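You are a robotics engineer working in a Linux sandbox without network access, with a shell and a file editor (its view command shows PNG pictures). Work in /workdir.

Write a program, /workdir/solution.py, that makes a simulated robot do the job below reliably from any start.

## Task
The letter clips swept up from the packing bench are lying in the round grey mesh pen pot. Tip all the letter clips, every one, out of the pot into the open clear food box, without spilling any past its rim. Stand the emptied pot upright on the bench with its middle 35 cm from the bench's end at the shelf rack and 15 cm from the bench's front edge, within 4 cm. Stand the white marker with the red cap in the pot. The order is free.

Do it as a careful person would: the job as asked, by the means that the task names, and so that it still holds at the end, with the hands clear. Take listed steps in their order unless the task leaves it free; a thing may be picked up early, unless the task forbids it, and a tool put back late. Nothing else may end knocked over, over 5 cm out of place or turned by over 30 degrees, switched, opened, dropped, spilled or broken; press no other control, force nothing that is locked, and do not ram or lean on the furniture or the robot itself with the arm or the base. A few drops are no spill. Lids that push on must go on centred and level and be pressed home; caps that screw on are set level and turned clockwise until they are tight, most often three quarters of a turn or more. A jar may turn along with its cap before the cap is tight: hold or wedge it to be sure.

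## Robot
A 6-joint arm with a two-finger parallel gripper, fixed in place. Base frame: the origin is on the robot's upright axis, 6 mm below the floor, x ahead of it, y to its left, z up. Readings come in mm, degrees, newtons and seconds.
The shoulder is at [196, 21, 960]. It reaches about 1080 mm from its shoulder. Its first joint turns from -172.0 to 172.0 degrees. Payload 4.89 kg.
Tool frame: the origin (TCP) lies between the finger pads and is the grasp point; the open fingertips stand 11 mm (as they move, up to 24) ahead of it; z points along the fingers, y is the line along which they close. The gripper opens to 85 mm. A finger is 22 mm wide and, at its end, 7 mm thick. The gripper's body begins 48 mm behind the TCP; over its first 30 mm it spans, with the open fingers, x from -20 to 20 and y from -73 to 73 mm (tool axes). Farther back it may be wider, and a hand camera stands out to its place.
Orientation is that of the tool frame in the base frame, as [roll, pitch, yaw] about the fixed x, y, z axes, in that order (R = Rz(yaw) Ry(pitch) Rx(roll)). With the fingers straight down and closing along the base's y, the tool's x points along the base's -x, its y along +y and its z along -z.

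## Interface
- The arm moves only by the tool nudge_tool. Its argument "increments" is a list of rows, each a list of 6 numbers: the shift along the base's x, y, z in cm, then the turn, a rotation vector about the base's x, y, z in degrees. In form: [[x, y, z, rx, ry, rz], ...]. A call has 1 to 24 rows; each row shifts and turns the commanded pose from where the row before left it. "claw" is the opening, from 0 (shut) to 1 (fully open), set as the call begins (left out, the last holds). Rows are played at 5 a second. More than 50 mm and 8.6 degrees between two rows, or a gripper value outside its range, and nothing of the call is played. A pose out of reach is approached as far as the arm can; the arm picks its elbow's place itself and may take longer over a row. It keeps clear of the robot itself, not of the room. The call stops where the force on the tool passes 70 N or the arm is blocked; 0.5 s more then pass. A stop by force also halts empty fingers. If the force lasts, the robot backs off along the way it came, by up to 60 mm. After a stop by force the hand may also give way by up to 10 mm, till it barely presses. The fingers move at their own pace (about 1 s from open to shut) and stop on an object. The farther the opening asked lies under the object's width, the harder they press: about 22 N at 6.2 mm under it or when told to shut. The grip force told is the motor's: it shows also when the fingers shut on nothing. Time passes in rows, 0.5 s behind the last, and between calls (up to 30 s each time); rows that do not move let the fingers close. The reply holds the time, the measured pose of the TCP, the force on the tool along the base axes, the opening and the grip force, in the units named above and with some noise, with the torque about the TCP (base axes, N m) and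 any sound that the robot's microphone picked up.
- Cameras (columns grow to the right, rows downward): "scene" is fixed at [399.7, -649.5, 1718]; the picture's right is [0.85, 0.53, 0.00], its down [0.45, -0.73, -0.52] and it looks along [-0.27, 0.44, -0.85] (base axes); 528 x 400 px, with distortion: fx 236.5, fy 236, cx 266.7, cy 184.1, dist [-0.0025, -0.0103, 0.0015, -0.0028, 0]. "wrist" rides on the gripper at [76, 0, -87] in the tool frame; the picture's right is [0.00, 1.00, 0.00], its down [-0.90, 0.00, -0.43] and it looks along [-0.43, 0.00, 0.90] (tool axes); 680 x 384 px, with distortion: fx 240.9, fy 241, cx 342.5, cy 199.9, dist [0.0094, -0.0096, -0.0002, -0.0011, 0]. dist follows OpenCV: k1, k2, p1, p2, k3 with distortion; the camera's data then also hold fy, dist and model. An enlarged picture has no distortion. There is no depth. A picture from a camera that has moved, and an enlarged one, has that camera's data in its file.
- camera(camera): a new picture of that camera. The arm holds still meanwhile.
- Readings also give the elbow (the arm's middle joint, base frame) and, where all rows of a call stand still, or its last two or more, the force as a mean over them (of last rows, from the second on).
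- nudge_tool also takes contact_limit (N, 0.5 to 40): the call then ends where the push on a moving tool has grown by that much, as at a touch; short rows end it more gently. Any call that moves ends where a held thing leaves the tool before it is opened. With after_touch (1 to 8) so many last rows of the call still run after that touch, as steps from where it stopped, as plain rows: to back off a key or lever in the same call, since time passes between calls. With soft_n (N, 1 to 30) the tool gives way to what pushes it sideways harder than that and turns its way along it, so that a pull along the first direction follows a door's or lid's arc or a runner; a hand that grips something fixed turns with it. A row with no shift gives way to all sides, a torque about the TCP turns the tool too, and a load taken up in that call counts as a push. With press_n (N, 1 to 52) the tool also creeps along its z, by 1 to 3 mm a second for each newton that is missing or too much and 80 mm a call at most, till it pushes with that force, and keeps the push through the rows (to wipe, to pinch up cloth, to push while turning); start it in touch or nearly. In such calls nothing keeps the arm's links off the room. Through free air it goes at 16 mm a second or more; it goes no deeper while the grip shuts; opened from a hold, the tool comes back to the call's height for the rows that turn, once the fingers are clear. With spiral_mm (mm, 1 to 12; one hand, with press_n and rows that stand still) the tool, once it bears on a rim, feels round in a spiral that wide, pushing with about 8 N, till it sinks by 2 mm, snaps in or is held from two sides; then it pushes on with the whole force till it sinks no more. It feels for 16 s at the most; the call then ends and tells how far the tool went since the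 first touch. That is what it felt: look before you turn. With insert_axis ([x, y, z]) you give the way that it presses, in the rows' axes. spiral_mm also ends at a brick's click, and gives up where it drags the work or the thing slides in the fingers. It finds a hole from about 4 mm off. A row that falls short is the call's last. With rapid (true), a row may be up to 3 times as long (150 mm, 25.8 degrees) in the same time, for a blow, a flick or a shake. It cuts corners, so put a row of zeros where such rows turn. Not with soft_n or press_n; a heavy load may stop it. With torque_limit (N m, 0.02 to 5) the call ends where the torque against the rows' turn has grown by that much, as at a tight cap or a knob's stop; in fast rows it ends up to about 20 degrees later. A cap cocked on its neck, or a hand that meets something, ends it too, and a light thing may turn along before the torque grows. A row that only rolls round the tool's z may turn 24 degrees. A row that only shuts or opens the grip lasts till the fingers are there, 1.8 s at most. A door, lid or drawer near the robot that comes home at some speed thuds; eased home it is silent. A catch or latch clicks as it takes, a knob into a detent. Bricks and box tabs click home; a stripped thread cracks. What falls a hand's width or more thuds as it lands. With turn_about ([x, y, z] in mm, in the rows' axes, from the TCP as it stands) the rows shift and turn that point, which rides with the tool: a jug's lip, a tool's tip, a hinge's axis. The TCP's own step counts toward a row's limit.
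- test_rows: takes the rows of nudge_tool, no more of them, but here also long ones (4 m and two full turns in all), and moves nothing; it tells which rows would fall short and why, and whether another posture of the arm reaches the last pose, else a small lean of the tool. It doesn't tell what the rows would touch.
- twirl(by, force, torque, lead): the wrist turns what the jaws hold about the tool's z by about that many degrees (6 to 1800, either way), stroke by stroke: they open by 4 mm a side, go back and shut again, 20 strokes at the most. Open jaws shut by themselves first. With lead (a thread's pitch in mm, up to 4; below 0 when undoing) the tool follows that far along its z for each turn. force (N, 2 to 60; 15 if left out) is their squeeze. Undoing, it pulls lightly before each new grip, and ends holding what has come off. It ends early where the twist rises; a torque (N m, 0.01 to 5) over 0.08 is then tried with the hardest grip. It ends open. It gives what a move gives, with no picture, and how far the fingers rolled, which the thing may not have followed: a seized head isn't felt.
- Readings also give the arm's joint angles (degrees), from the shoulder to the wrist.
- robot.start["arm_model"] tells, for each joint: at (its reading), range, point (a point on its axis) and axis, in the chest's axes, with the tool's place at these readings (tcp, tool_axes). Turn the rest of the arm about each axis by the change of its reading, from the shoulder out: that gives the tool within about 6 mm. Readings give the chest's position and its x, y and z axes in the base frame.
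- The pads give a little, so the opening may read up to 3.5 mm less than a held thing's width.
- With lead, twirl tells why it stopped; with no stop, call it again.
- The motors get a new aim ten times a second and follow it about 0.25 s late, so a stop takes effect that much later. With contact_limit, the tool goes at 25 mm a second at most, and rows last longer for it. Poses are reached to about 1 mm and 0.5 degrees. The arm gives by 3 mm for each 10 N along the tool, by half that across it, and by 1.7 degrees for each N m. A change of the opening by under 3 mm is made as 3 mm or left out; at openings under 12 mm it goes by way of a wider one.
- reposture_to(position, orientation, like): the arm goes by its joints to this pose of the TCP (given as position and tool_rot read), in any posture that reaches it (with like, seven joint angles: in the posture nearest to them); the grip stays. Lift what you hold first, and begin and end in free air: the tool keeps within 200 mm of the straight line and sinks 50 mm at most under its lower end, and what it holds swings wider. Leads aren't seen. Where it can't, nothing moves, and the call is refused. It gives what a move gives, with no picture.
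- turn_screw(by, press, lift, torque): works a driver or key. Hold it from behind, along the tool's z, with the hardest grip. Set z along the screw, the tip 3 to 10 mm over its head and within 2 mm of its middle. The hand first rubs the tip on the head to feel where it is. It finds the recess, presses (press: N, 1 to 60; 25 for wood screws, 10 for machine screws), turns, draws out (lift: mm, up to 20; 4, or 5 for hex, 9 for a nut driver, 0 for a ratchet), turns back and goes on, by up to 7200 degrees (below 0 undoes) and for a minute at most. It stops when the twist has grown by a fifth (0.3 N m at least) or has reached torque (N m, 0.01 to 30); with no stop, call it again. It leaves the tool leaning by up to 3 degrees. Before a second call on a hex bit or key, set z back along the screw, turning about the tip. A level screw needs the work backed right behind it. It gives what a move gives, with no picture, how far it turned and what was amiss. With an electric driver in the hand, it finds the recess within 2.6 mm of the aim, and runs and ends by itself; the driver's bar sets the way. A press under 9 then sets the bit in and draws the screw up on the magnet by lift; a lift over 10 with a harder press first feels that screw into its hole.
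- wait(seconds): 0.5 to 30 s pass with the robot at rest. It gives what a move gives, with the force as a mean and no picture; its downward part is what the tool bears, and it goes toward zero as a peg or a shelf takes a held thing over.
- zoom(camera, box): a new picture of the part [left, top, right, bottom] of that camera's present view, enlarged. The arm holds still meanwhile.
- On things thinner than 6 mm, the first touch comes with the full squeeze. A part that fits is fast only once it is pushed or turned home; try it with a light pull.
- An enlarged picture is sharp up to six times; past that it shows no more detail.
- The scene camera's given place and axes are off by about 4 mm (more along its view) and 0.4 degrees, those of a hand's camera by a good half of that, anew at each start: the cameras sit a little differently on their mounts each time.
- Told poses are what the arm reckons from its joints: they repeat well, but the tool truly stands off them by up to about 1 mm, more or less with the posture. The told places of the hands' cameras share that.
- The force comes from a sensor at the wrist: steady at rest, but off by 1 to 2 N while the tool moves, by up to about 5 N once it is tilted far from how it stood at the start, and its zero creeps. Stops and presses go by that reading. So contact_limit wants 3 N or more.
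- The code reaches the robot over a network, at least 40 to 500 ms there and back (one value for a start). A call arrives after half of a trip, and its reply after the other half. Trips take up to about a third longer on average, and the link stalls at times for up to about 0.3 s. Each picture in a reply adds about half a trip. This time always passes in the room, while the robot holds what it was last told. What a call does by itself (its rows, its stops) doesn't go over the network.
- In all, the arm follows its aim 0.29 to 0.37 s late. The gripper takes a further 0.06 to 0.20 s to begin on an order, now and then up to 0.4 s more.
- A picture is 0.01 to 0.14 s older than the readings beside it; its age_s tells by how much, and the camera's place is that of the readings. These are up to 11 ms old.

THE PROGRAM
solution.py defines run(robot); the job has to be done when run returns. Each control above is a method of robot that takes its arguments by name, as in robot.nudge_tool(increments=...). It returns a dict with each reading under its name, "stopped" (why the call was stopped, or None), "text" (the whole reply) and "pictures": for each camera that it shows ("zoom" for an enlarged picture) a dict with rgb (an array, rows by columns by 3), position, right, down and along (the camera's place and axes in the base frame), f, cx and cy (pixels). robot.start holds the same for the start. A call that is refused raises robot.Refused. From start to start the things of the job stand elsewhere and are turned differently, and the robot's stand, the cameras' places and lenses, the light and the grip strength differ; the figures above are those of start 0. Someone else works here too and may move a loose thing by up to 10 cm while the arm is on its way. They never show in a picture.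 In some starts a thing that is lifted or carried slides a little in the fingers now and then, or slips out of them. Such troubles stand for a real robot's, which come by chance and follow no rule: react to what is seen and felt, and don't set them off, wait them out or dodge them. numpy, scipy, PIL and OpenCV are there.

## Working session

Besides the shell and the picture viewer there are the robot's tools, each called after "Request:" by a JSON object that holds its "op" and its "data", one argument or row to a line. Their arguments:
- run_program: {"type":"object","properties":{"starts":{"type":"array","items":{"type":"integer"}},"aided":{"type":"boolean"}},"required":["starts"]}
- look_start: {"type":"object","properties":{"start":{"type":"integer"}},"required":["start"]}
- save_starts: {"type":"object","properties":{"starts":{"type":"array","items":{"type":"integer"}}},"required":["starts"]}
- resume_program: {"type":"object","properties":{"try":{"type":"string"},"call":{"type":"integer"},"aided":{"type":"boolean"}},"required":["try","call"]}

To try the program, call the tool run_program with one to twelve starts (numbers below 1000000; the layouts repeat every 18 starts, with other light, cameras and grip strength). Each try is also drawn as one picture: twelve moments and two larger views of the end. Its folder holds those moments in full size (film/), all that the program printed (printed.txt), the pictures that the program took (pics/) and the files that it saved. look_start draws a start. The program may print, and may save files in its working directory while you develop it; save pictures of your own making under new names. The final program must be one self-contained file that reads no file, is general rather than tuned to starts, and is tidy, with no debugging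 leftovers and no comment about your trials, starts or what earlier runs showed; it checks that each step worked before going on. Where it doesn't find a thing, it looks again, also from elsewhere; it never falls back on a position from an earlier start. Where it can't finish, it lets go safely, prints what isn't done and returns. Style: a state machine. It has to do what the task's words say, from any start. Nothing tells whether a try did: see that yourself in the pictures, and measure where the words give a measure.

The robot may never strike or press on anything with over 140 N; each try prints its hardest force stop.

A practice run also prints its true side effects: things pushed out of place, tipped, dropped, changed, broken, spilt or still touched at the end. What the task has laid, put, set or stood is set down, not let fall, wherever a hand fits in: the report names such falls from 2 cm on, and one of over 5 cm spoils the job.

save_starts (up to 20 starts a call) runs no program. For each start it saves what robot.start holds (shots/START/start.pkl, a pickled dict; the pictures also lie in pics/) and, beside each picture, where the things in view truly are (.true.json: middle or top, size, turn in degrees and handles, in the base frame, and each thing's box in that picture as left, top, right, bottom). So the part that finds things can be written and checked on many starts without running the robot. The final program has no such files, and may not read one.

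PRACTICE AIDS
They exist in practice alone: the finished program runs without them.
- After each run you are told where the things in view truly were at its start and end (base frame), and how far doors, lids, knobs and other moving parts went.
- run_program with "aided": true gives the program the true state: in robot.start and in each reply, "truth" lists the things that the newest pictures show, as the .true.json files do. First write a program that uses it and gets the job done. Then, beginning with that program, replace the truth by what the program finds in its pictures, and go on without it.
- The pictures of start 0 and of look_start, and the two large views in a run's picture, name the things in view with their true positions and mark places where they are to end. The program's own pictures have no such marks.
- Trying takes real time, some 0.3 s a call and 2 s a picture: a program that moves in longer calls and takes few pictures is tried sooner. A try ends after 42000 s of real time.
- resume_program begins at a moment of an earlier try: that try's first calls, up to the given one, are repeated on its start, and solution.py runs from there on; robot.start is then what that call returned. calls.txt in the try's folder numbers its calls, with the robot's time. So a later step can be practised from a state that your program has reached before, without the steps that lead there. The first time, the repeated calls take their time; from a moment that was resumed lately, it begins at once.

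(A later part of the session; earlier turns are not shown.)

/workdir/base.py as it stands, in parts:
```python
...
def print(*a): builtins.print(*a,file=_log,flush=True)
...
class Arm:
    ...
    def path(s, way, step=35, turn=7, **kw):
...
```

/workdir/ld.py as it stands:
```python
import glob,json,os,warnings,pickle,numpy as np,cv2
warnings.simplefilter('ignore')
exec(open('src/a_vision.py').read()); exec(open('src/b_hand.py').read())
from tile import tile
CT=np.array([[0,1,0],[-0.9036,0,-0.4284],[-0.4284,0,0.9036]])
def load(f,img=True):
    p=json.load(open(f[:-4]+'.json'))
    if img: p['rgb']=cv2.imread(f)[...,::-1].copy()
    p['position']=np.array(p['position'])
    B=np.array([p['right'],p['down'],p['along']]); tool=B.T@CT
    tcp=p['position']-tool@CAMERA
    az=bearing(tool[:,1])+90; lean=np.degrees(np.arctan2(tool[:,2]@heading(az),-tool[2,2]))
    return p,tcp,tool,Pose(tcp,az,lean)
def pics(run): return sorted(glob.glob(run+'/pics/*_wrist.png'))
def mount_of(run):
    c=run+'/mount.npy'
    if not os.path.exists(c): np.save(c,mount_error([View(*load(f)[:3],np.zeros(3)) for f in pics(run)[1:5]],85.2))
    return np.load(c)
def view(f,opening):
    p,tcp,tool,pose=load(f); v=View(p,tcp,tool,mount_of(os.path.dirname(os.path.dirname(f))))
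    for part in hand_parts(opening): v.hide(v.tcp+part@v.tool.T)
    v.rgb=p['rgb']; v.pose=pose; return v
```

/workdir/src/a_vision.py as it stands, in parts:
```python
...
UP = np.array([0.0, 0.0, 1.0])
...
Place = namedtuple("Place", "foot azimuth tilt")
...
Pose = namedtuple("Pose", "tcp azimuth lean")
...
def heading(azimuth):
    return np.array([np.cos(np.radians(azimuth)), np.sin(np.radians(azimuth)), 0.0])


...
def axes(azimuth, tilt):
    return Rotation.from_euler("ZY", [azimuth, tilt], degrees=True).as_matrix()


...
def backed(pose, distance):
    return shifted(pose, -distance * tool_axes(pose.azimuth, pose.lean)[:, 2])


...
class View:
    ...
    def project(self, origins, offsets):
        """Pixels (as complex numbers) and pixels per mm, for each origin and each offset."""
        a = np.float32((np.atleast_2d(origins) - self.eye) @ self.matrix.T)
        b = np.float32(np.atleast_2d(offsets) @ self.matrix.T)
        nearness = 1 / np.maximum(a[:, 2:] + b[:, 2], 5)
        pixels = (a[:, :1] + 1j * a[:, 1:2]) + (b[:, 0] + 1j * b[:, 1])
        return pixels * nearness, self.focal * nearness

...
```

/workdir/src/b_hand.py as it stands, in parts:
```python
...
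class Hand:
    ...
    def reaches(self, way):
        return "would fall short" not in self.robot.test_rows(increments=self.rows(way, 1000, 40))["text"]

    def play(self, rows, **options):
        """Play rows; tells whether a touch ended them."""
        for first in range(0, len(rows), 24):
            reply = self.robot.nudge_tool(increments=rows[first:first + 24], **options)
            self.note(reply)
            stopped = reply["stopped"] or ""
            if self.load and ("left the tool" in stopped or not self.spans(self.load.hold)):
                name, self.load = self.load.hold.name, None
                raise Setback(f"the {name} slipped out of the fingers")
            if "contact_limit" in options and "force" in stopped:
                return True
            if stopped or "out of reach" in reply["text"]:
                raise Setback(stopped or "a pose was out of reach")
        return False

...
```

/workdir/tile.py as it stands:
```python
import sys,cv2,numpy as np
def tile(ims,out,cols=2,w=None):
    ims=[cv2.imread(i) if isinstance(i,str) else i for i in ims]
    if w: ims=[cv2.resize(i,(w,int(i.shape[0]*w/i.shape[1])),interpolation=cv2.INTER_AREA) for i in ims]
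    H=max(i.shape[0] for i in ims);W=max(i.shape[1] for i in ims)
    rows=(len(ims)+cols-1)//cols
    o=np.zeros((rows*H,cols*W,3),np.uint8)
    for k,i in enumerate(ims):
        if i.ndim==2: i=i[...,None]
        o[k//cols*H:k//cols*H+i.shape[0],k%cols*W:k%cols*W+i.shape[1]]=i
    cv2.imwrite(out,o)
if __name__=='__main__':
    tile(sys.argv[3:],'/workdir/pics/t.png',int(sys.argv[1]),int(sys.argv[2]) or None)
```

Request:
{"op": "run_program", "data": {
  "starts": [111,112,113,114,115,116,117,118,120,121,122,123]
}}

```text
start 111: the program ran to its end; ended at 188 s after 73 calls; force stops 0; side effects: none; picture: runs/047_start111/film.png
truly, at the start (base frame, mm): pen pot middle [454.0, -351.0, 965.0], turned -179.0 degrees; food box middle [703.0, -64.0, 947.0], turned -88.0 degrees; letter clip middle [454.0, -353.0, 952.0], turned -179.0 degrees; packing bench top [818.0, -373.0, 916.0], turned -97.0 degrees; marker pen middle [822.0, -91.0, 925.0], turned -7.0 degrees
truly, at the end (base frame, mm): pen pot middle [615.0, 109.0, 965.0], turned 158.0 degrees; food box middle [703.0, -66.0, 947.0], turned -87.0 degrees; letter clip middle [706.0, -43.0, 938.0], turned -81.0 degrees; letter clip middle [705.0, -112.0, 926.0], turned 3.0 degrees; packing bench top [818.0, -373.0, 916.0], turned -97.0 degrees; marker pen middle [614.0, 107.0, 980.0], turned 71.0 degrees; marker cap middle [614.0, 108.0, 1032.0], turned 71.0 degrees; clip tail middle [707.0, -43.0, 931.0], turned to -0.0 degrees (shut 0.0, open 22.0); clip tail middle [689.0, -68.0, 932.0], turned to -0.0 degrees (shut 0.0, open 22.0); clip tail middle [705.0, -116.0, 932.0], turned to -0.0 degrees (shut 0.0, open 22.0); cleaning cloth middle [870.0, 225.0, 929.0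], its own corners [[800.0, 301.0, 919.0], [795.0, 288.0, 925.0], [788.0, 290.0, 931.0], [809.0, 301.0, 937.0]], 28% lying open; top drawer middle [709.0, 84.0, 786.0], slid to 0.0 (shut 0.0, open 475.0)
truly, parts that move: clip tail turns from 0 (shut) to 22 (open) degrees: -0 at the start, -0 to -0 on the way, -0 at the end; clip tail turns from 0 (shut) to 22 (open) degrees: -0 at the start, -0 to -0 on the way, -0 at the end; clip tail turns from 0 (shut) to 22 (open) degrees: -0 at the start, -0 to -0 on the way, -0 at the end; kitchen scale tare button slides from 0 (shut) to 2 (open) mm: -0 at the start, -0 to -0 on the way, -0 at the end; clip tail turns from 0 (shut) to 22 (open) degrees: -0 at the start, -0 to -0 on the way, -0 at the end; top drawer slides from 0 (shut) to 475 (open) mm: 0 at the start, 0 to 0 on the way, 0 at the end; second drawer slides from 0 (shut) to 475 (open) mm: 0 at the start, 0 to 0 on the way, 0 at the end; clip tail turns from 0 (shut) to 22 (open) degrees: -0 at the start, -0 to -0 on the way, -0 at the end
The job is done.

start 112: the program ran to its end; ended at 165 s after 72 calls; force stops 0; side effects: none; picture: runs/047_start112/film.png
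truly, at the start (base frame, mm): pen pot middle [586.0, -431.0, 965.0], turned -43.0 degrees; food box middle [669.0, -205.0, 946.0], turned -5.0 degrees; letter clip middle [587.0, -430.0, 926.0], turned -43.0 degrees; letter clip middle [587.0, -430.0, 939.0], turned -43.0 degrees; letter clip middle [587.0, -430.0, 951.0], turned -43.0 degrees; packing bench top [869.0, -413.0, 916.0], turned -95.0 degrees; marker pen middle [862.0, -131.0, 925.0], turned -5.0 degrees
truly, at the end (base frame, mm): pen pot middle [647.0, 53.0, 965.0], turned -5.0 degrees; food box middle [668.0, -205.0, 946.0], turned -5.0 degrees; letter clip middle [686.0, -201.0, 932.0], turned 164.0 degrees; letter clip middle [639.0, -212.0, 936.0], turned 52.0 degrees; letter clip middle [625.0, -195.0, 926.0], turned 137.0 degrees; packing bench top [869.0, -413.0, 916.0], turned -95.0 degrees; marker pen middle [648.0, 53.0, 980.0], turned 64.0 degrees; marker cap middle [649.0, 54.0, 1032.0], turned 64.0 degrees; clip tail middle [628.0, -192.0, 931.0], turned to -0.0 degrees (shut 0.0, open 22.0); clip tail middle [644.0, -216.0, 939.0], turned to -0.0 degrees (shut 0.0, open 22.0); clip tail middle [683.0, -204.0, 927.0], turned to -0.0 degrees (shut 0.0, open 22.0); cleaning cloth middle [897.0, 187.0, 928.0], its own corners [[824.0, 260.0, 919.0], [820.0, 246.0, 925.0], [812.0, 248.0, 931.0], [833.0, 260.0, 937.0]], 28% lying open; top drawer middle [742.0, 39.0, 786.0], slid to 0.0 (shut 0.0, open 475.0)
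truly, parts that move: clip tail turns from 0 (shut) to 22 (open) degrees: -0 at the start, -0 to -0 on the way, -0 at the end; top drawer slides from 0 (shut) to 475 (open) mm: 0 at the start, 0 to 0 on the way, 0 at the end; second drawer slides from 0 (shut) to 475 (open) mm: 0 at the start, 0 to 0 on the way, 0 at the end; kitchen scale tare button slides from 0 (shut) to 2 (open) mm: -0 at the start, -0 to -0 on the way, -0 at the end; clip tail turns from 0 (shut) to 22 (open) degrees: -0 at the start, -0 to -0 on the way, -0 at the end; clip tail turns from 0 (shut) to 22 (open) degrees: -0 at the start, -0 to -0 on the way, -0 at the end; clip tail turns from 0 (shut) to 22 (open) degrees: -0 at the start, -0 to -0 on the way, -0 at the end; clip tail turns from 0 (shut) to 22 (open) degrees: -0 at the start, -0 to -0 on the way, -0 at the end
The job is done.

start 113: the program ran to its end; ended at 157 s after 72 calls; force stops 0; side effects: none; picture: runs/047_start113/film.png
truly, at the start (base frame, mm): pen pot middle [550.0, -119.0, 957.0], turned 108.0 degrees; food box middle [731.0, -27.0, 938.0], turned 3.0 degrees; letter clip middle [548.0, -120.0, 917.0], turned 108.0 degrees; letter clip middle [548.0, -120.0, 930.0], turned 108.0 degrees; letter clip middle [548.0, -120.0, 943.0], turned 108.0 degrees; packing bench top [898.0, -314.0, 908.0], turned -91.0 degrees; marker pen middle [874.0, -33.0, 917.0], turned -1.0 degrees; clip tail middle [552.0, -118.0, 948.0], turned to -0.0 degrees (shut 0.0, open 22.0)
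truly, at the end (base frame, mm): pen pot middle [644.0, 142.0, 957.0], turned 132.0 degrees; food box middle [729.0, -27.0, 938.0], turned 2.0 degrees; letter clip middle [737.0, -24.0, 929.0], turned -86.0 degrees; letter clip middle [711.0, -32.0, 928.0], turned -88.0 degrees; letter clip middle [683.0, -28.0, 917.0], turned -88.0 degrees; packing bench top [898.0, -314.0, 908.0], turned -91.0 degrees; marker pen middle [642.0, 141.0, 971.0], turned 68.0 degrees; marker cap middle [642.0, 142.0, 1023.0], turned 68.0 degrees; clip tail middle [710.0, -32.0, 934.0], turned to -0.0 degrees (shut 0.0, open 22.0); clip tail middle [679.0, -29.0, 923.0], turned to -0.0 degrees (shut 0.0, open 22.0); clip tail middle [737.0, -24.0, 922.0], turned to -0.0 degrees (shut 0.0, open 22.0); cleaning cloth middle [890.0, 286.0, 920.0], its own corners [[812.0, 355.0, 911.0], [809.0, 341.0, 916.0], [801.0, 343.0, 922.0], [821.0, 355.0, 928.0]], 28% lying open; top drawer middle [743.0, 129.0, 778.0], slid to 0.0 (shut 0.0, open 475.0)
truly, parts that move: clip tail turns from 0 (shut) to 22 (open) degrees: -0 at the start, -0 to -0 on the way, -0 at the end; top drawer slides from 0 (shut) to 475 (open) mm: 0 at the start, 0 to 0 on the way, 0 at the end; second drawer slides from 0 (shut) to 475 (open) mm: 0 at the start, 0 to 0 on the way, 0 at the end; clip tail turns from 0 (shut) to 22 (open) degrees: -0 at the start, -0 to -0 on the way, -0 at the end; clip tail turns from 0 (shut) to 22 (open) degrees: -0 at the start, -0 to -0 on the way, -0 at the end; clip tail turns from 0 (shut) to 22 (open) degrees: -0 at the start, -0 to -0 on the way, -0 at the end; kitchen scale tare button slides from 0 (shut) to 2 (open) mm: -0 at the start, -0 to -0 on the way, -0 at the end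; clip tail turns from 0 (shut) to 22 (open) degrees: -0 at the start, -0 to -0 on the way, -0 at the end
The job is done.

start 114: the program ran to its end; ended at 164 s after 73 calls; force stops 0; side effects: none; picture: runs/047_start114/film.png
truly, at the start (base frame, mm): pen pot middle [554.0, -349.0, 950.0], turned 143.0 degrees; food box middle [696.0, -159.0, 931.0], turned 99.0 degrees; letter clip middle [553.0, -351.0, 910.0], turned 143.0 degrees; letter clip middle [553.0, -351.0, 923.0], turned 143.0 degrees; letter clip middle [553.0, -351.0, 936.0], turned 143.0 degrees; packing bench top [923.0, -386.0, 901.0], turned -93.0 degrees; marker pen middle [907.0, -104.0, 910.0], turned -3.0 degrees
truly, at the end (base frame, mm): pen pot middle [683.0, 77.0, 950.0], turned 110.0 degrees; food box middle [696.0, -161.0, 931.0], turned 98.0 degrees; letter clip middle [686.0, -139.0, 921.0], turned 59.0 degrees; letter clip middle [713.0, -163.0, 919.0], turned 3.0 degrees; letter clip middle [703.0, -204.0, 910.0], turned -10.0 degrees; packing bench top [923.0, -386.0, 901.0], turned -93.0 degrees; marker pen middle [683.0, 78.0, 964.0], turned 69.0 degrees; marker cap middle [683.0, 79.0, 1016.0], turned 69.0 degrees; clip tail middle [685.0, -138.0, 914.0], turned to -0.0 degrees (shut 0.0, open 22.0); clip tail middle [713.0, -161.0, 912.0], turned to -0.0 degrees (shut 0.0, open 22.0); clip tail middle [702.0, -208.0, 916.0], turned to -0.0 degrees (shut 0.0, open 22.0); cleaning cloth middle [934.0, 214.0, 913.0], its own corners [[859.0, 286.0, 904.0], [855.0, 272.0, 909.0], [847.0, 274.0, 915.0], [868.0, 286.0, 921.0]], 28% lying open; top drawer middle [783.0, 62.0, 771.0], slid to 0.0 (shut 0.0, open 475.0)
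truly, parts that move: clip tail turns from 0 (shut) to 22 (open) degrees: -0 at the start, -0 to -0 on the way, -0 at the end; top drawer slides from 0 (shut) to 475 (open) mm: 0 at the start, 0 to 0 on the way, 0 at the end; second drawer slides from 0 (shut) to 475 (open) mm: 0 at the start, 0 to 0 on the way, 0 at the end; clip tail turns from 0 (shut) to 22 (open) degrees: -0 at the start, -0 to -0 on the way, -0 at the end; clip tail turns from 0 (shut) to 22 (open) degrees: -0 at the start, -0 to -0 on the way, -0 at the end; kitchen scale tare button slides from 0 (shut) to 2 (open) mm: -0 at the start, -0 to -0 on the way, -0 at the end; clip tail turns from 0 (shut) to 22 (open) degrees: -0 at the start, -0 to -0 on the way, -0 at the end; clip tail turns from 0 (shut) to 22 (open) degrees: -0 at the start, -0 to -0 on the way, -0 at the end
The job is done.

start 115: the program ran to its end; ended at 157 s after 72 calls; force stops 0; side effects: none; picture: runs/047_start115/film.png
truly, at the start (base frame, mm): pen pot middle [614.0, -382.0, 962.0], turned 93.0 degrees; food box middle [707.0, -5.0, 944.0], turned 63.0 degrees; letter clip middle [612.0, -382.0, 923.0], turned 93.0 degrees; letter clip middle [612.0, -382.0, 936.0], turned 93.0 degrees; letter clip middle [612.0, -382.0, 949.0], turned 93.0 degrees; packing bench top [868.0, -299.0, 913.0], turned -89.0 degrees; marker pen middle [833.0, -19.0, 922.0], turned 1.0 degrees
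truly, at the end (base frame, mm): pen pot middle [601.0, 141.0, 962.0], turned 68.0 degrees; food box middle [707.0, -6.0, 944.0], turned 63.0 degrees; letter clip middle [698.0, 4.0, 933.0], turned -13.0 degrees; letter clip middle [727.0, 22.0, 923.0], turned -48.0 degrees; letter clip middle [696.0, -48.0, 924.0], turned -54.0 degrees; packing bench top [868.0, -299.0, 913.0], turned -89.0 degrees; marker pen middle [601.0, 142.0, 977.0], turned 76.0 degrees; marker cap middle [601.0, 143.0, 1029.0], turned 76.0 degrees; clip tail middle [701.0, 9.0, 930.0], turned to -0.0 degrees (shut 0.0, open 22.0); clip tail middle [724.0, 19.0, 928.0], turned to -0.0 degrees (shut 0.0, open 22.0); clip tail middle [699.0, -46.0, 919.0], turned to -0.0 degrees (shut 0.0, open 22.0); cleaning cloth middle [837.0, 300.0, 926.0], its own corners [[757.0, 366.0, 916.0], [754.0, 352.0, 922.0], [747.0, 353.0, 928.0], [766.0, 367.0, 934.0]], 28% lying open; top drawer middle [697.0, 138.0, 783.0], slid to 0.0 (shut 0.0, open 475.0)
truly, parts that move: clip tail turns from 0 (shut) to 22 (open) degrees: -0 at the start, -0 to -0 on the way, -0 at the end; top drawer slides from 0 (shut) to 475 (open) mm: 0 at the start, 0 to 0 on the way, 0 at the end; second drawer slides from 0 (shut) to 475 (open) mm: 0 at the start, 0 to 0 on the way, 0 at the end; kitchen scale tare button slides from 0 (shut) to 2 (open) mm: -0 at the start, -0 to -0 on the way, -0 at the end; clip tail turns from 0 (shut) to 22 (open) degrees: -0 at the start, -0 to -0 on the way, -0 at the end; clip tail turns from 0 (shut) to 22 (open) degrees: -0 at the start, -0 to -0 on the way, -0 at the end; clip tail turns from 0 (shut) to 22 (open) degrees: -0 at the start, -0 to -0 on the way, -0 at the end
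The job is done.

start 116: the program ran to its end; ended at 160 s after 71 calls; force stops 0; side effects: none; picture: runs/047_start116/film.png
truly, at the start (base frame, mm): pen pot middle [624.0, -158.0, 948.0], turned -110.0 degrees; food box middle [605.0, 55.0, 930.0], turned 170.0 degrees; packing bench top [859.0, -271.0, 899.0], turned -91.0 degrees; marker pen middle [833.0, 10.0, 908.0], turned -1.0 degrees
truly, at the end (base frame, mm): pen pot middle [604.0, 180.0, 948.0], turned -80.0 degrees; food box middle [604.0, 58.0, 930.0], turned 169.0 degrees; letter clip middle [568.0, 78.0, 919.0], turned 99.0 degrees; letter clip middle [613.0, 60.0, 910.0], turned 70.0 degrees; letter clip middle [557.0, 51.0, 926.0], turned -1.0 degrees; packing bench top [859.0, -271.0, 899.0], turned -91.0 degrees; marker pen middle [603.0, 180.0, 963.0], turned 76.0 degrees; marker cap middle [603.0, 182.0, 1015.0], turned 76.0 degrees; clip tail middle [573.0, 80.0, 923.0], turned to -0.0 degrees (shut 0.0, open 22.0); clip tail middle [556.0, 48.0, 920.0], turned to -0.0 degrees (shut 0.0, open 22.0); clip tail middle [609.0, 62.0, 905.0], turned to -0.0 degrees (shut 0.0, open 22.0); cleaning cloth middle [846.0, 329.0, 912.0], its own corners [[769.0, 398.0, 902.0], [765.0, 383.0, 908.0], [758.0, 385.0, 914.0], [777.0, 398.0, 920.0]], 28% lying open; top drawer middle [701.0, 171.0, 769.0], slid to 0.0 (shut 0.0, open 475.0)
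truly, parts that move: clip tail turns from 0 (shut) to 22 (open) degrees: -0 at the start, -0 to -0 on the way, -0 at the end; top drawer slides from 0 (shut) to 475 (open) mm: 0 at the start, 0 to 0 on the way, 0 at the end; clip tail turns from 0 (shut) to 22 (open) degrees: -0 at the start, -0 to -0 on the way, -0 at the end; clip tail turns from 0 (shut) to 22 (open) degrees: -0 at the start, -0 to -0 on the way, -0 at the end; second drawer slides from 0 (shut) to 475 (open) mm: 0 at the start, 0 to 0 on the way, 0 at the end; kitchen scale tare button slides from 0 (shut) to 2 (open) mm: -0 at the start, -0 to -0 on the way, -0 at the end; clip tail turns from 0 (shut) to 22 (open) degrees: -0 at the start, -0 to -0 on the way, -0 at the end; clip tail turns from 0 (shut) to 22 (open) degrees: -0 at the start, -0 to -0 on the way, -0 at the end
The job is done.

start 117: the program ran to its end; ended at 366 s after 141 calls; force stops 0; side effects: pen pot tipped; pen pot was dropped, not set down; picture: runs/047_start117/film.png
truly, at the start (base frame, mm): pen pot middle [613.0, -249.0, 956.0], turned 12.0 degrees; food box middle [625.0, -81.0, 937.0], turned 140.0 degrees; letter clip middle [613.0, -247.0, 916.0], turned 12.0 degrees; letter clip middle [613.0, -247.0, 929.0], turned 12.0 degrees; letter clip middle [613.0, -247.0, 942.0], turned 12.0 degrees; packing bench top [900.0, -194.0, 907.0], turned -83.0 degrees; marker pen middle [836.0, 81.0, 916.0], turned 7.0 degrees; clip tail middle [614.0, -251.0, 947.0], turned to -0.0 degrees (shut 0.0, open 22.0)
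truly, at the end (base frame, mm): pen pot middle [-737.0, 1009.0, 38.0], turned 49.0 degrees; food box middle [624.0, -80.0, 937.0], turned 140.0 degrees; letter clip middle [636.0, -75.0, 924.0], turned -45.0 degrees; letter clip middle [606.0, -56.0, 918.0], turned -58.0 degrees; letter clip middle [577.0, -67.0, 928.0], turned -149.0 degrees; packing bench top [900.0, -194.0, 907.0], turned -83.0 degrees; lid middle [861.0, -481.0, 1022.0], turned -83.0 degrees; taped box of rice middle [841.0, -332.0, 932.0], turned -80.0 degrees; takeaway cup middle [859.0, -481.0, 963.0], turned -83.0 degrees; kitchen scale tare button middle [810.0, -169.0, 926.0], slid to -0.0 (shut 0.0, open 2.0); water bottle middle [873.0, -590.0, 1013.0], turned -83.0 degrees; taped box of noodles middle [970.0, -316.0, 932.0], turned -87.0 degrees
truly, parts that move: clip tail turns from 0 (shut) to 22 (open) degrees: -0 at the start, -0 to -0 on the way, -0 at the end; top drawer slides from 0 (shut) to 475 (open) mm: 0 at the start, 0 to 0 on the way, 0 at the end; second drawer slides from 0 (shut) to 475 (open) mm: 0 at the start, 0 to 0 on the way, 0 at the end; kitchen scale tare button slides from 0 (shut) to 2 (open) mm: -0 at the start, -0 to -0 on the way, -0 at the end; clip tail turns from 0 (shut) to 22 (open) degrees: -0 at the start, -0 to -0 on the way, -0 at the end; clip tail turns from 0 (shut) to 22 (open) degrees: -0 at the start, -0 to -0 on the way, -0 at the end; clip tail turns from 0 (shut) to 22 (open) degrees: -0 at the start, -0 to -0 on the way, -0 at the end; spray bottle trigger turns from 0 (shut) to 20 (open) degrees: -0 at the start, -0 to -0 on the way, -0 at the end
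Setback in place_pot: the pot slipped out of the fingers
Setback in take_pot: the pot slipped out of the fingers
Setback in take_pot: the pot slipped out of the fingers
Setback in take_pot: the pot is not where it was
Setback in place_pot: the pot slipped out of the fingers
Setback in take_pot: the pot slipped out of the fingers
Setback in take_pot: the pot is not where it was
Setback in take_pot: stopped in row 11: the arm was blocked (hand on something outside); the commanded pose is now the measured one
Setback in take_pot: the pot slipped out of the fingers
Setback in take_pot: the pot is not where it was
Giving up: the pot is nowhere to be seen on the bench
Not done: tipping the clips into the box; standing the pot at its place; standing the marker in the pot

start 118: the program ran to its end; ended at 175 s after 83 calls; force stops 0; side effects: none; picture: runs/047_start118/film.png
truly, at the start (base frame, mm): pen pot middle [539.0, -391.0, 964.0], turned -145.0 degrees; food box middle [584.0, -209.0, 945.0], turned -39.0 degrees; packing bench top [917.0, -338.0, 915.0], turned -92.0 degrees; marker pen middle [896.0, -57.0, 924.0], turned -2.0 degrees; clip tail middle [538.0, -389.0, 955.0], turned to -0.0 degrees (shut 0.0, open 22.0)
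truly, at the end (base frame, mm): pen pot middle [673.0, 121.0, 964.0], turned -91.0 degrees; food box middle [583.0, -209.0, 945.0], turned -39.0 degrees; letter clip middle [587.0, -195.0, 935.0], turned 70.0 degrees; letter clip middle [566.0, -178.0, 936.0], turned 70.0 degrees; letter clip middle [533.0, -187.0, 941.0], turned 92.0 degrees; packing bench top [917.0, -338.0, 915.0], turned -92.0 degrees; marker pen middle [672.0, 121.0, 978.0], turned 107.0 degrees; marker cap middle [672.0, 123.0, 1030.0], turned 107.0 degrees; cleaning cloth middle [916.0, 262.0, 927.0], its own corners [[840.0, 332.0, 918.0], [836.0, 318.0, 924.0], [829.0, 320.0, 929.0], [849.0, 332.0, 935.0]], 28% lying open; clip tail middle [572.0, -180.0, 938.0], turned to -0.0 degrees (shut 0.0, open 22.0); top drawer middle [768.0, 107.0, 785.0], slid to 0.0 (shut 0.0, open 475.0); clip tail middle [592.0, -197.0, 938.0], turned to -0.0 degrees (shut 0.0, open 22.0); clip tail middle [540.0, -187.0, 939.0], turned to -0.0 degrees (shut 0.0, open 22.0)
truly, parts that move: clip tail turns from 0 (shut) to 22 (open) degrees: -0 at the start, -0 to -0 on the way, -0 at the end; top drawer slides from 0 (shut) to 475 (open) mm: 0 at the start, 0 to 0 on the way, 0 at the end; second drawer slides from 0 (shut) to 475 (open) mm: 0 at the start, 0 to 0 on the way, 0 at the end; clip tail turns from 0 (shut) to 22 (open) degrees: -0 at the start, -0 to -0 on the way, -0 at the end; clip tail turns from 0 (shut) to 22 (open) degrees: -0 at the start, -0 to -0 on the way, -0 at the end; clip tail turns from 0 (shut) to 22 (open) degrees: -0 at the start, -0 to -0 on the way, -0 at the end; kitchen scale tare button slides from 0 (shut) to 2 (open) mm: -0 at the start, -0 to -0 on the way, -0 at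 the end; clip tail turns from 0 (shut) to 22 (open) degrees: -0 at the start, -0 to -0 on the way, -0 at the end
Setback in take_marker: the marker slipped out of the fingers
The job is done.

start 120: the program ran to its end; ended at 170 s after 72 calls; force stops 0; side effects: none; picture: runs/047_start120/film.png
truly, at the start (base frame, mm): pen pot middle [663.0, -373.0, 951.0], turned 89.0 degrees; food box middle [578.0, 19.0, 933.0], turned -177.0 degrees; letter clip middle [661.0, -373.0, 912.0], turned 89.0 degrees; letter clip middle [661.0, -373.0, 925.0], turned 89.0 degrees; letter clip middle [662.0, -373.0, 938.0], turned 89.0 degrees; packing bench top [901.0, -323.0, 902.0], turned -93.0 degrees; marker pen middle [886.0, -41.0, 911.0], turned -3.0 degrees
truly, at the end (base frame, mm): pen pot middle [664.0, 141.0, 951.0], turned 130.0 degrees; food box middle [576.0, 20.0, 933.0], turned -177.0 degrees; letter clip middle [576.0, 11.0, 928.0], turned -95.0 degrees; letter clip middle [556.0, 36.0, 921.0], turned -89.0 degrees; letter clip middle [532.0, 14.0, 912.0], turned -96.0 degrees; packing bench top [901.0, -323.0, 902.0], turned -93.0 degrees; marker pen middle [663.0, 142.0, 966.0], turned 70.0 degrees; marker cap middle [663.0, 143.0, 1018.0], turned 70.0 degrees; clip tail middle [552.0, 39.0, 925.0], turned to -0.0 degrees (shut 0.0, open 22.0); clip tail middle [577.0, 15.0, 924.0], turned to -0.0 degrees (shut 0.0, open 22.0); clip tail middle [528.0, 15.0, 917.0], turned to -0.0 degrees (shut 0.0, open 22.0); cleaning cloth middle [913.0, 277.0, 915.0], its own corners [[838.0, 349.0, 905.0], [834.0, 335.0, 911.0], [827.0, 336.0, 917.0], [847.0, 349.0, 923.0]], 28% lying open; top drawer middle [761.0, 125.0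, 772.0], slid to 0.0 (shut 0.0, open 475.0)
truly, parts that move: clip tail turns from 0 (shut) to 22 (open) degrees: -0 at the start, -0 to -0 on the way, -0 at the end; top drawer slides from 0 (shut) to 475 (open) mm: 0 at the start, 0 to 0 on the way, 0 at the end; second drawer slides from 0 (shut) to 475 (open) mm: 0 at the start, 0 to 0 on the way, 0 at the end; kitchen scale tare button slides from 0 (shut) to 2 (open) mm: -0 at the start, -0 to -0 on the way, -0 at the end; clip tail turns from 0 (shut) to 22 (open) degrees: -0 at the start, -0 to -0 on the way, -0 at the end; clip tail turns from 0 (shut) to 22 (open) degrees: -0 at the start, -0 to -0 on the way, -0 at the end; clip tail turns from 0 (shut) to 22 (open) degrees: -0 at the start, -0 to -0 on the way, -0 at the end
The job is done.

start 121: the program ran to its end; ended at 172 s after 71 calls; force stops 0; side effects: none; picture: runs/047_start121/film.png
truly, at the start (base frame, mm): pen pot middle [679.0, -460.0, 957.0], turned 36.0 degrees; food box middle [653.0, -66.0, 938.0], turned 166.0 degrees; letter clip middle [678.0, -459.0, 917.0], turned 36.0 degrees; letter clip middle [678.0, -459.0, 930.0], turned 36.0 degrees; letter clip middle [678.0, -459.0, 943.0], turned 36.0 degrees; packing bench top [921.0, -285.0, 908.0], turned -87.0 degrees; marker pen middle [875.0, -6.0, 917.0], turned 3.0 degrees
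truly, at the end (base frame, mm): pen pot middle [635.0, 146.0, 957.0], turned 92.0 degrees; food box middle [653.0, -66.0, 938.0], turned 166.0 degrees; letter clip middle [699.0, -69.0, 928.0], turned -163.0 degrees; letter clip middle [642.0, -48.0, 925.0], turned 73.0 degrees; letter clip middle [674.0, -69.0, 919.0], turned -17.0 degrees; packing bench top [921.0, -285.0, 908.0], turned -87.0 degrees; marker pen middle [634.0, 147.0, 971.0], turned 71.0 degrees; marker cap middle [634.0, 148.0, 1023.0], turned 71.0 degrees; clip tail middle [698.0, -73.0, 922.0], turned to -0.0 degrees (shut 0.0, open 22.0); cleaning cloth middle [865.0, 313.0, 920.0], its own corners [[783.0, 375.0, 911.0], [780.0, 361.0, 916.0], [773.0, 362.0, 922.0], [792.0, 376.0, 928.0]], 28% lying open; top drawer middle [732.0, 145.0, 778.0], slid to 0.0 (shut 0.0, open 475.0)
truly, parts that move: clip tail turns from 0 (shut) to 22 (open) degrees: -0 at the start, -0 to -0 on the way, -0 at the end; top drawer slides from 0 (shut) to 475 (open) mm: 0 at the start, 0 to 0 on the way, 0 at the end; second drawer slides from 0 (shut) to 475 (open) mm: 0 at the start, 0 to 0 on the way, 0 at the end; kitchen scale tare button slides from 0 (shut) to 2 (open) mm: -0 at the start, -0 to -0 on the way, -0 at the end; clip tail turns from 0 (shut) to 22 (open) degrees: -0 at the start, -0 to -0 on the way, -0 at the end; clip tail turns from 0 (shut) to 22 (open) degrees: -0 at the start, -0 to -0 on the way, -0 at the end; clip tail turns from 0 (shut) to 22 (open) degrees: -0 at the start, -0 to -0 on the way, -0 at the end; clip tail turns from 0 (shut) to 22 (open) degrees: -0 at the start, -0 to -0 on the way, -0 at the end
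The job is done.

start 122: the program ran to its end; ended at 153 s after 72 calls; force stops 0; side effects: none; picture: runs/047_start122/film.png
truly, at the start (base frame, mm): pen pot middle [680.0, -187.0, 954.0], turned 149.0 degrees; food box middle [598.0, -20.0, 935.0], turned -178.0 degrees; letter clip middle [679.0, -188.0, 914.0], turned 149.0 degrees; letter clip middle [679.0, -188.0, 927.0], turned 149.0 degrees; letter clip middle [679.0, -188.0, 940.0], turned 149.0 degrees; packing bench top [945.0, -275.0, 905.0], turned -89.0 degrees; marker pen middle [911.0, 5.0, 914.0], turned 1.0 degrees; clip tail middle [681.0, -185.0, 945.0], turned to -0.0 degrees (shut 0.0, open 22.0)
truly, at the end (base frame, mm): pen pot middle [677.0, 168.0, 954.0], turned 178.0 degrees; food box middle [598.0, -20.0, 935.0], turned -179.0 degrees; letter clip middle [642.0, -19.0, 923.0], turned 115.0 degrees; letter clip middle [606.0, -25.0, 916.0], turned -125.0 degrees; letter clip middle [559.0, -14.0, 914.0], turned -107.0 degrees; packing bench top [945.0, -275.0, 905.0], turned -89.0 degrees; marker pen middle [679.0, 167.0, 968.0], turned 71.0 degrees; marker cap middle [680.0, 168.0, 1020.0], turned 71.0 degrees; clip tail middle [647.0, -17.0, 926.0], turned to -0.0 degrees (shut 0.0, open 22.0); clip tail middle [555.0, -12.0, 920.0], turned to -0.0 degrees (shut 0.0, open 22.0); clip tail middle [609.0, -28.0, 910.0], turned to -0.0 degrees (shut 0.0, open 22.0); cleaning cloth middle [916.0, 324.0, 917.0], its own corners [[836.0, 390.0, 908.0], [833.0, 376.0, 913.0], [825.0, 377.0, 919.0], [845.0, 391.0, 925.0]], 28% lying open; top drawer middle [775.0, 162.0, 775.0], slid to 0.0 (shut 0.0, open 475.0)
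truly, parts that move: clip tail turns from 0 (shut) to 22 (open) degrees: -0 at the start, -0 to -0 on the way, -0 at the end; top drawer slides from 0 (shut) to 475 (open) mm: 0 at the start, 0 to 0 on the way, 0 at the end; second drawer slides from 0 (shut) to 475 (open) mm: 0 at the start, 0 to 0 on the way, 0 at the end; clip tail turns from 0 (shut) to 22 (open) degrees: -0 at the start, -0 to -0 on the way, -0 at the end; clip tail turns from 0 (shut) to 22 (open) degrees: -0 at the start, -0 to -0 on the way, -0 at the end; kitchen scale tare button slides from 0 (shut) to 2 (open) mm: -0 at the start, -0 to -0 on the way, -0 at the end; clip tail turns from 0 (shut) to 22 (open) degrees: -0 at the start, -0 to -0 on the way, -0 at the end; clip tail turns from 0 (shut) to 22 (open) degrees: -0 at the start, -0 to -0 on the way, -0 at the end
The job is done.

start 123: the program ran to its end; ended at 165 s after 72 calls; force stops 0; side effects: none; picture: runs/047_start123/film.png
truly, at the start (base frame, mm): pen pot middle [656.0, -497.0, 950.0], turned 83.0 degrees; food box middle [566.0, -111.0, 931.0], turned -152.0 degrees; letter clip middle [654.0, -497.0, 911.0], turned 83.0 degrees; letter clip middle [654.0, -497.0, 924.0], turned 83.0 degrees; letter clip middle [654.0, -497.0, 937.0], turned 83.0 degrees; packing bench top [872.0, -366.0, 901.0], turned -90.0 degrees; marker pen middle [844.0, -85.0, 910.0], turned 0.0 degrees
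truly, at the end (base frame, mm): pen pot middle [614.0, 86.0, 950.0], turned 58.0 degrees; food box middle [564.0, -111.0, 931.0], turned -152.0 degrees; letter clip middle [577.0, -113.0, 922.0], turned -91.0 degrees; letter clip middle [524.0, -132.0, 911.0], turned -59.0 degrees; packing bench top [872.0, -366.0, 901.0], turned -90.0 degrees; marker pen middle [614.0, 86.0, 965.0], turned 73.0 degrees; marker cap middle [614.0, 87.0, 1017.0], turned 73.0 degrees; clip tail middle [545.0, -106.0, 927.0], turned to -0.0 degrees (shut 0.0, open 22.0); clip tail middle [578.0, -113.0, 916.0], turned to -0.0 degrees (shut 0.0, open 22.0); clip tail middle [520.0, -134.0, 916.0], turned to -0.0 degrees (shut 0.0, open 22.0); cleaning cloth middle [856.0, 234.0, 914.0], its own corners [[778.0, 302.0, 904.0], [774.0, 288.0, 910.0], [767.0, 289.0, 916.0], [786.0, 302.0, 922.0]], 28% lying open; top drawer middle [711.0, 75.0, 771.0], slid to 0.0 (shut 0.0, open 475.0)
truly, parts that move: clip tail turns from 0 (shut) to 22 (open) degrees: -0 at the start, -0 to -0 on the way, -0 at the end; top drawer slides from 0 (shut) to 475 (open) mm: 0 at the start, 0 to 0 on the way, 0 at the end; second drawer slides from 0 (shut) to 475 (open) mm: 0 at the start, 0 to 0 on the way, 0 at the end; kitchen scale tare button slides from 0 (shut) to 2 (open) mm: -0 at the start, -0 to -0 on the way, -0 at the end; clip tail turns from 0 (shut) to 22 (open) degrees: -0 at the start, -0 to -0 on the way, -0 at the end; clip tail turns from 0 (shut) to 22 (open) degrees: -0 at the start, -0 to -0 on the way, -0 at the end; clip tail turns from 0 (shut) to 22 (open) degrees: -0 at the start, -0 to -0 on the way, -0 at the end
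The job is done.
```

```bash
cd /workdir && cat > t6.py <<'EOF'
from ld import *
fs=pics('runs/047_start117')
for k,f in enumerate(fs):
    p=load(f,False)[3]
    if k>=11: print(k,os.path.basename(f)[:3],p.tcp.round(),'%.0f %.0f'%(p.azimuth%360,p.lean))
EOF
python3 t6.py; sed -n 36,125p runs/047_start117/calls.txt | sed 's/ s / /;s/nudge_tool/n/;s/camera/CAM/;s/test_rows/t/' | tr '\n' ';'
```

```text
11 046 [ 710. -153. 1119.] 140 2
12 057 [ 561.  200. 1329.] 180 0
13 061 [ 489.   88. 1127.] 49 20
14 064 [ 485.   85. 1023.] 50 60
15 073 [ 488.   88. 1128.] 49 20
16 076 [ 471.   90. 1023.] 50 60
17 085 [ 474.   93. 1128.] 50 20
18 090 [ 481.   60. 1209.] 180 10
19 094 [ 693.  140. 1037.] 8 -10
20 097 [ 714.  138. 1013.] 8 -30
21 103 [ 678.  135. 1076.] 8 5
22 113 [ 560.  200. 1329.] 180 0
23 115 [ 652.  318. 1037.] 55 -10
24 119 [ 666.  333. 1013.] 53 -30
25 127 [ 654.  318. 1037.] 53 -10
26 132 [ 560.  201. 1330.] 180 0
27 134 [ 546.  519. 1038.] 52 -10
28 140 [ 549.  522. 1038.] 51 -10
29 143 [ 550.  522. 1020.] 51 -15
30 151 [ 549.  523. 1038.] 51 -10
31 155 [ 560.  200. 1330.] 180 -0
32 157 [ 622.  149. 1209.] 120 10
33 160 [ 480.   61. 1209.] 181 10
34 162 [ 600.  -80. 1329.] 180 -0
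35 164 [ 721.  -81. 1209.] 90 10
36 167 [ 480. -229. 1210.] 180 10
37 169 [ 560. -380. 1329.] 180 0
38 171 [ 619. -351. 1209.] 90 10
36 96.8 CAM;37 97.8 t;38 102.1 n;39 104.9 wait;40 107.1 n;41 107.4 t;42 109.2 n;43 114.6 n;44 114.9 CAM;45 121.0 n;46 122.1 n;47 122.5 CAM;48 123.0 t;49 126.0 n;50 126.4 CAM;51 130.7 n;52 133.1 n;53 134.5 n;54 136.2 n;55 139.0 wait;56 141.6 n;57 141.9 CAM;58 142.5 t;59 145.5 n;60 145.8 CAM;61 150.2 n;62 152.6 n;63 154.0 n;64 155.8 n;65 158.6 wait;66 161.2 n;67 161.5 CAM;68 165.2 wait;69 171.0 n;70 172.2 n;71 172.5 CAM;72 181.6 n;73 183.8 n;74 184.1 CAM;75 185.3 t;76 188.3 n;77 188.6 CAM;78 193.6 n;79 196.0 n;80 197.3 n;81 199.5 n;82 199.9 CAM;83 200.8 t;84 204.6 n;85 207.5 wait;86 209.8 n;87 210.2 t;88 212.2 n;89 217.7 n;90 218.1 CAM;91 226.6 n;92 227.0 CAM;93 228.2 t;94 231.1 n;95 231.5 CAM;96 236.5 n;97 238.9 n;98 240.2 n;99 242.4 n;100 245.2 wait;101 247.4 n;102 247.8 CAM;103 251.4 wait;104 257.2 n;105 258.4 n;106 258.7 CAM;107 267.5 n;108 267.8 CAM;109 269.0 t;110 273.5 n;111 276.4 wait;112 278.9 n;113 279.3 CAM;114 280.5 t;115 282.6 n;116 283.0 CAM;117 288.0 n;118 290.2 n;119 292.2 n;120 294.4 n;121 297.3 wait;122 299.6 n;123 300.0 CAM;124 303.7 wait;125 309.5 n;
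```

View /workdir/runs/047_start117/film.png

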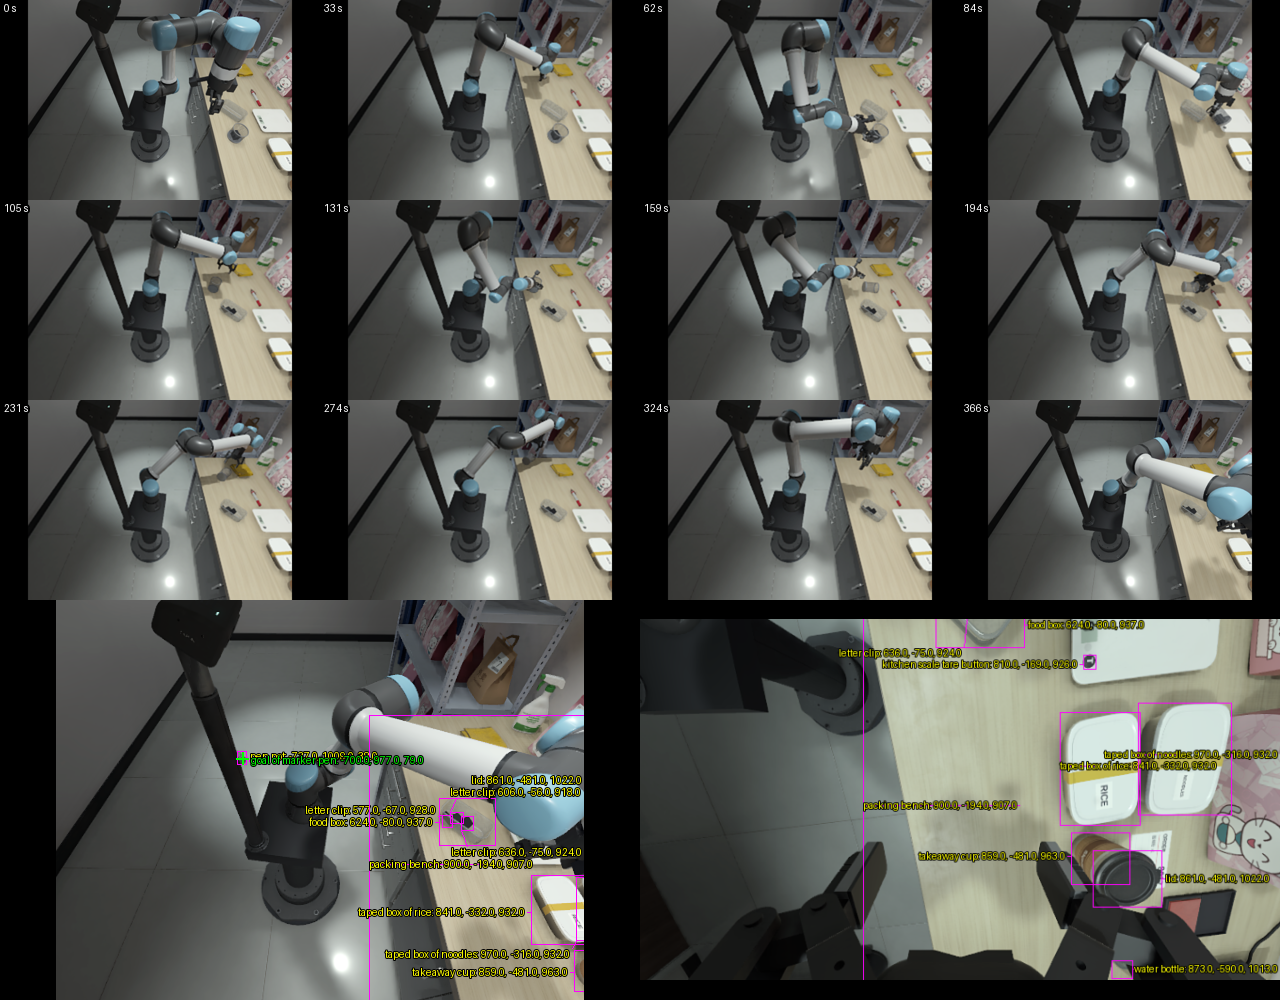

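```bash
cd /workdir && python3 tile.py 2 680 runs/047_start117/pics/132_wrist.png runs/047_start117/pics/140_wrist.png runs/047_start117/pics/157_wrist.png runs/047_start117/film/09_*.png; python3 - <<'EOF'
from ld import *
u=heading(7); v=heading(97); corner=np.array([900,-194,907])-410*u+800*v
B=Place(corner,7,0)
spot=np.array([546,519,907])-50*heading(52)
print('pot',((spot-corner)@axes(7,0)).round())
grip=spot+40*UP+30*heading(52)
for name,p in (('look',Pose(np.array([546,519,1038.]),52,-10)),('ok',Pose(np.array([550,522,1020.]),51,-15)),('blocked on way to',backed(Pose(grip,52,-30),75))):
    print(name,[((backed(p,b).tcp-corner)@axes(7,0)).round() for b in (0,270,350)])
EOF
```

```text
pot [110. -85.   0.]
look [array([146., -49., 131.]), array([179., -16., 397.]), array([189.,  -6., 476.])]
ok [array([150., -47., 113.]), array([200.,   2., 374.]), array([215.,  16., 451.])]
blocked on way to [array([158., -37., 105.]), array([253.,  59., 339.]), array([282.,  87., 408.])]
```

View /workdir/pics/t.png

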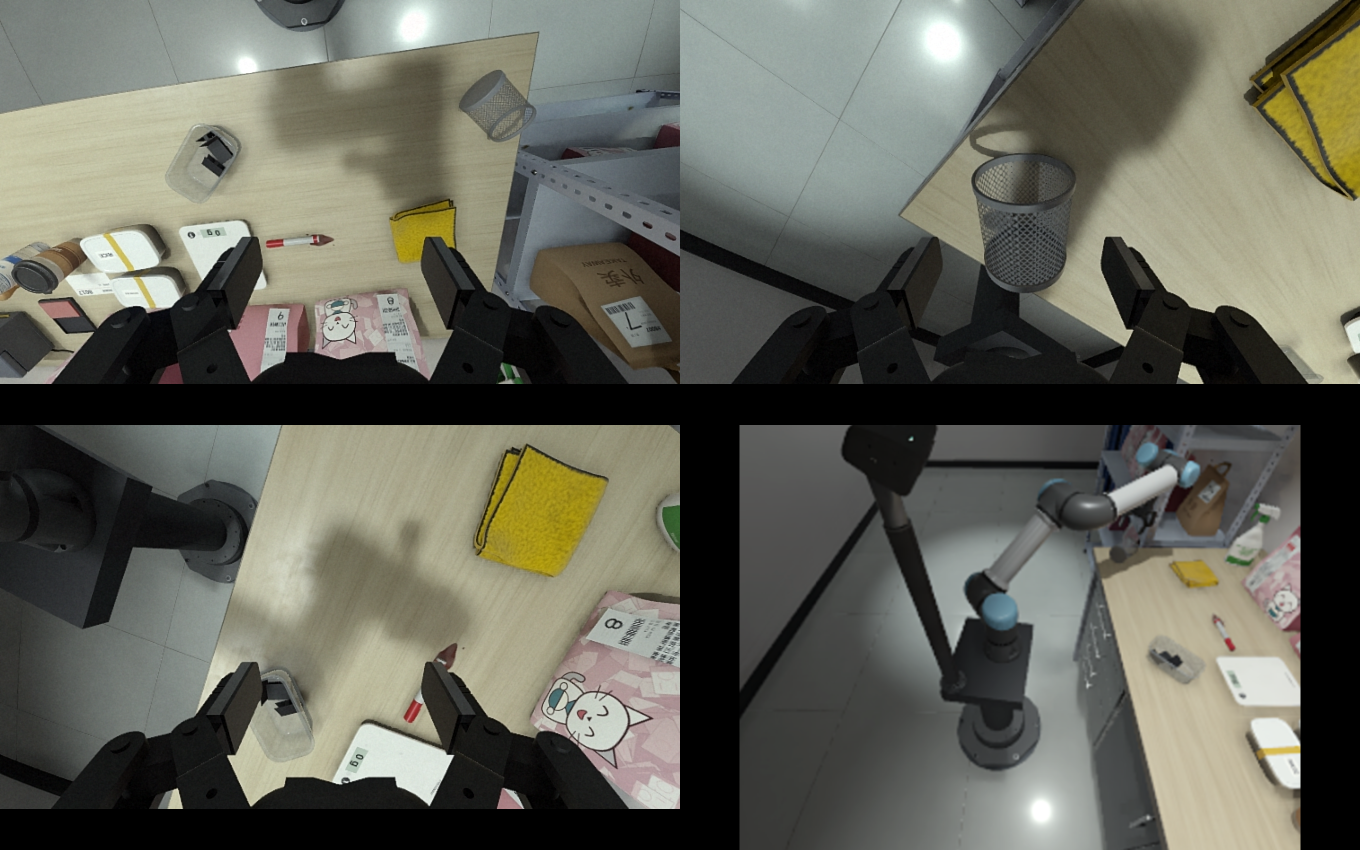

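```bash
cd /workdir && python3 - <<'EOF'
from ld import *
# top-down rectification at a given height over the bench, bench frame; 2 mm/px
ims=[]
u=heading(7); v=heading(97); corner=np.array([900,-194,907.])-410*u+800*v
for n in ('132','162','169'):
    w=view(f'runs/047_start117/pics/{n}_wrist.png',85)
    X,Y=np.meshgrid(np.arange(-20,360,1.),np.arange(-100,200,1.),indexing='ij')
    P=corner+X[...,None]*u+Y[...,None]*v
    px=w.project(P.reshape(-1,3),np.zeros(3))[0].reshape(X.shape)
    im=cv2.remap(w.rgb[...,::-1].copy(),np.float32(px.real),np.float32(px.imag),cv2.INTER_LINEAR)
    for y in (0,50,100): cv2.line(im,(y+100,0),(y+100,380),(0,0,255),1)
    for x in (100,200,300): cv2.line(im,(0,x+20),(300,x+20),(0,255,0),1)
    ims.append(im)
tile(ims,'pics/t.png',3)
EOF
```

```text
(no output)
```

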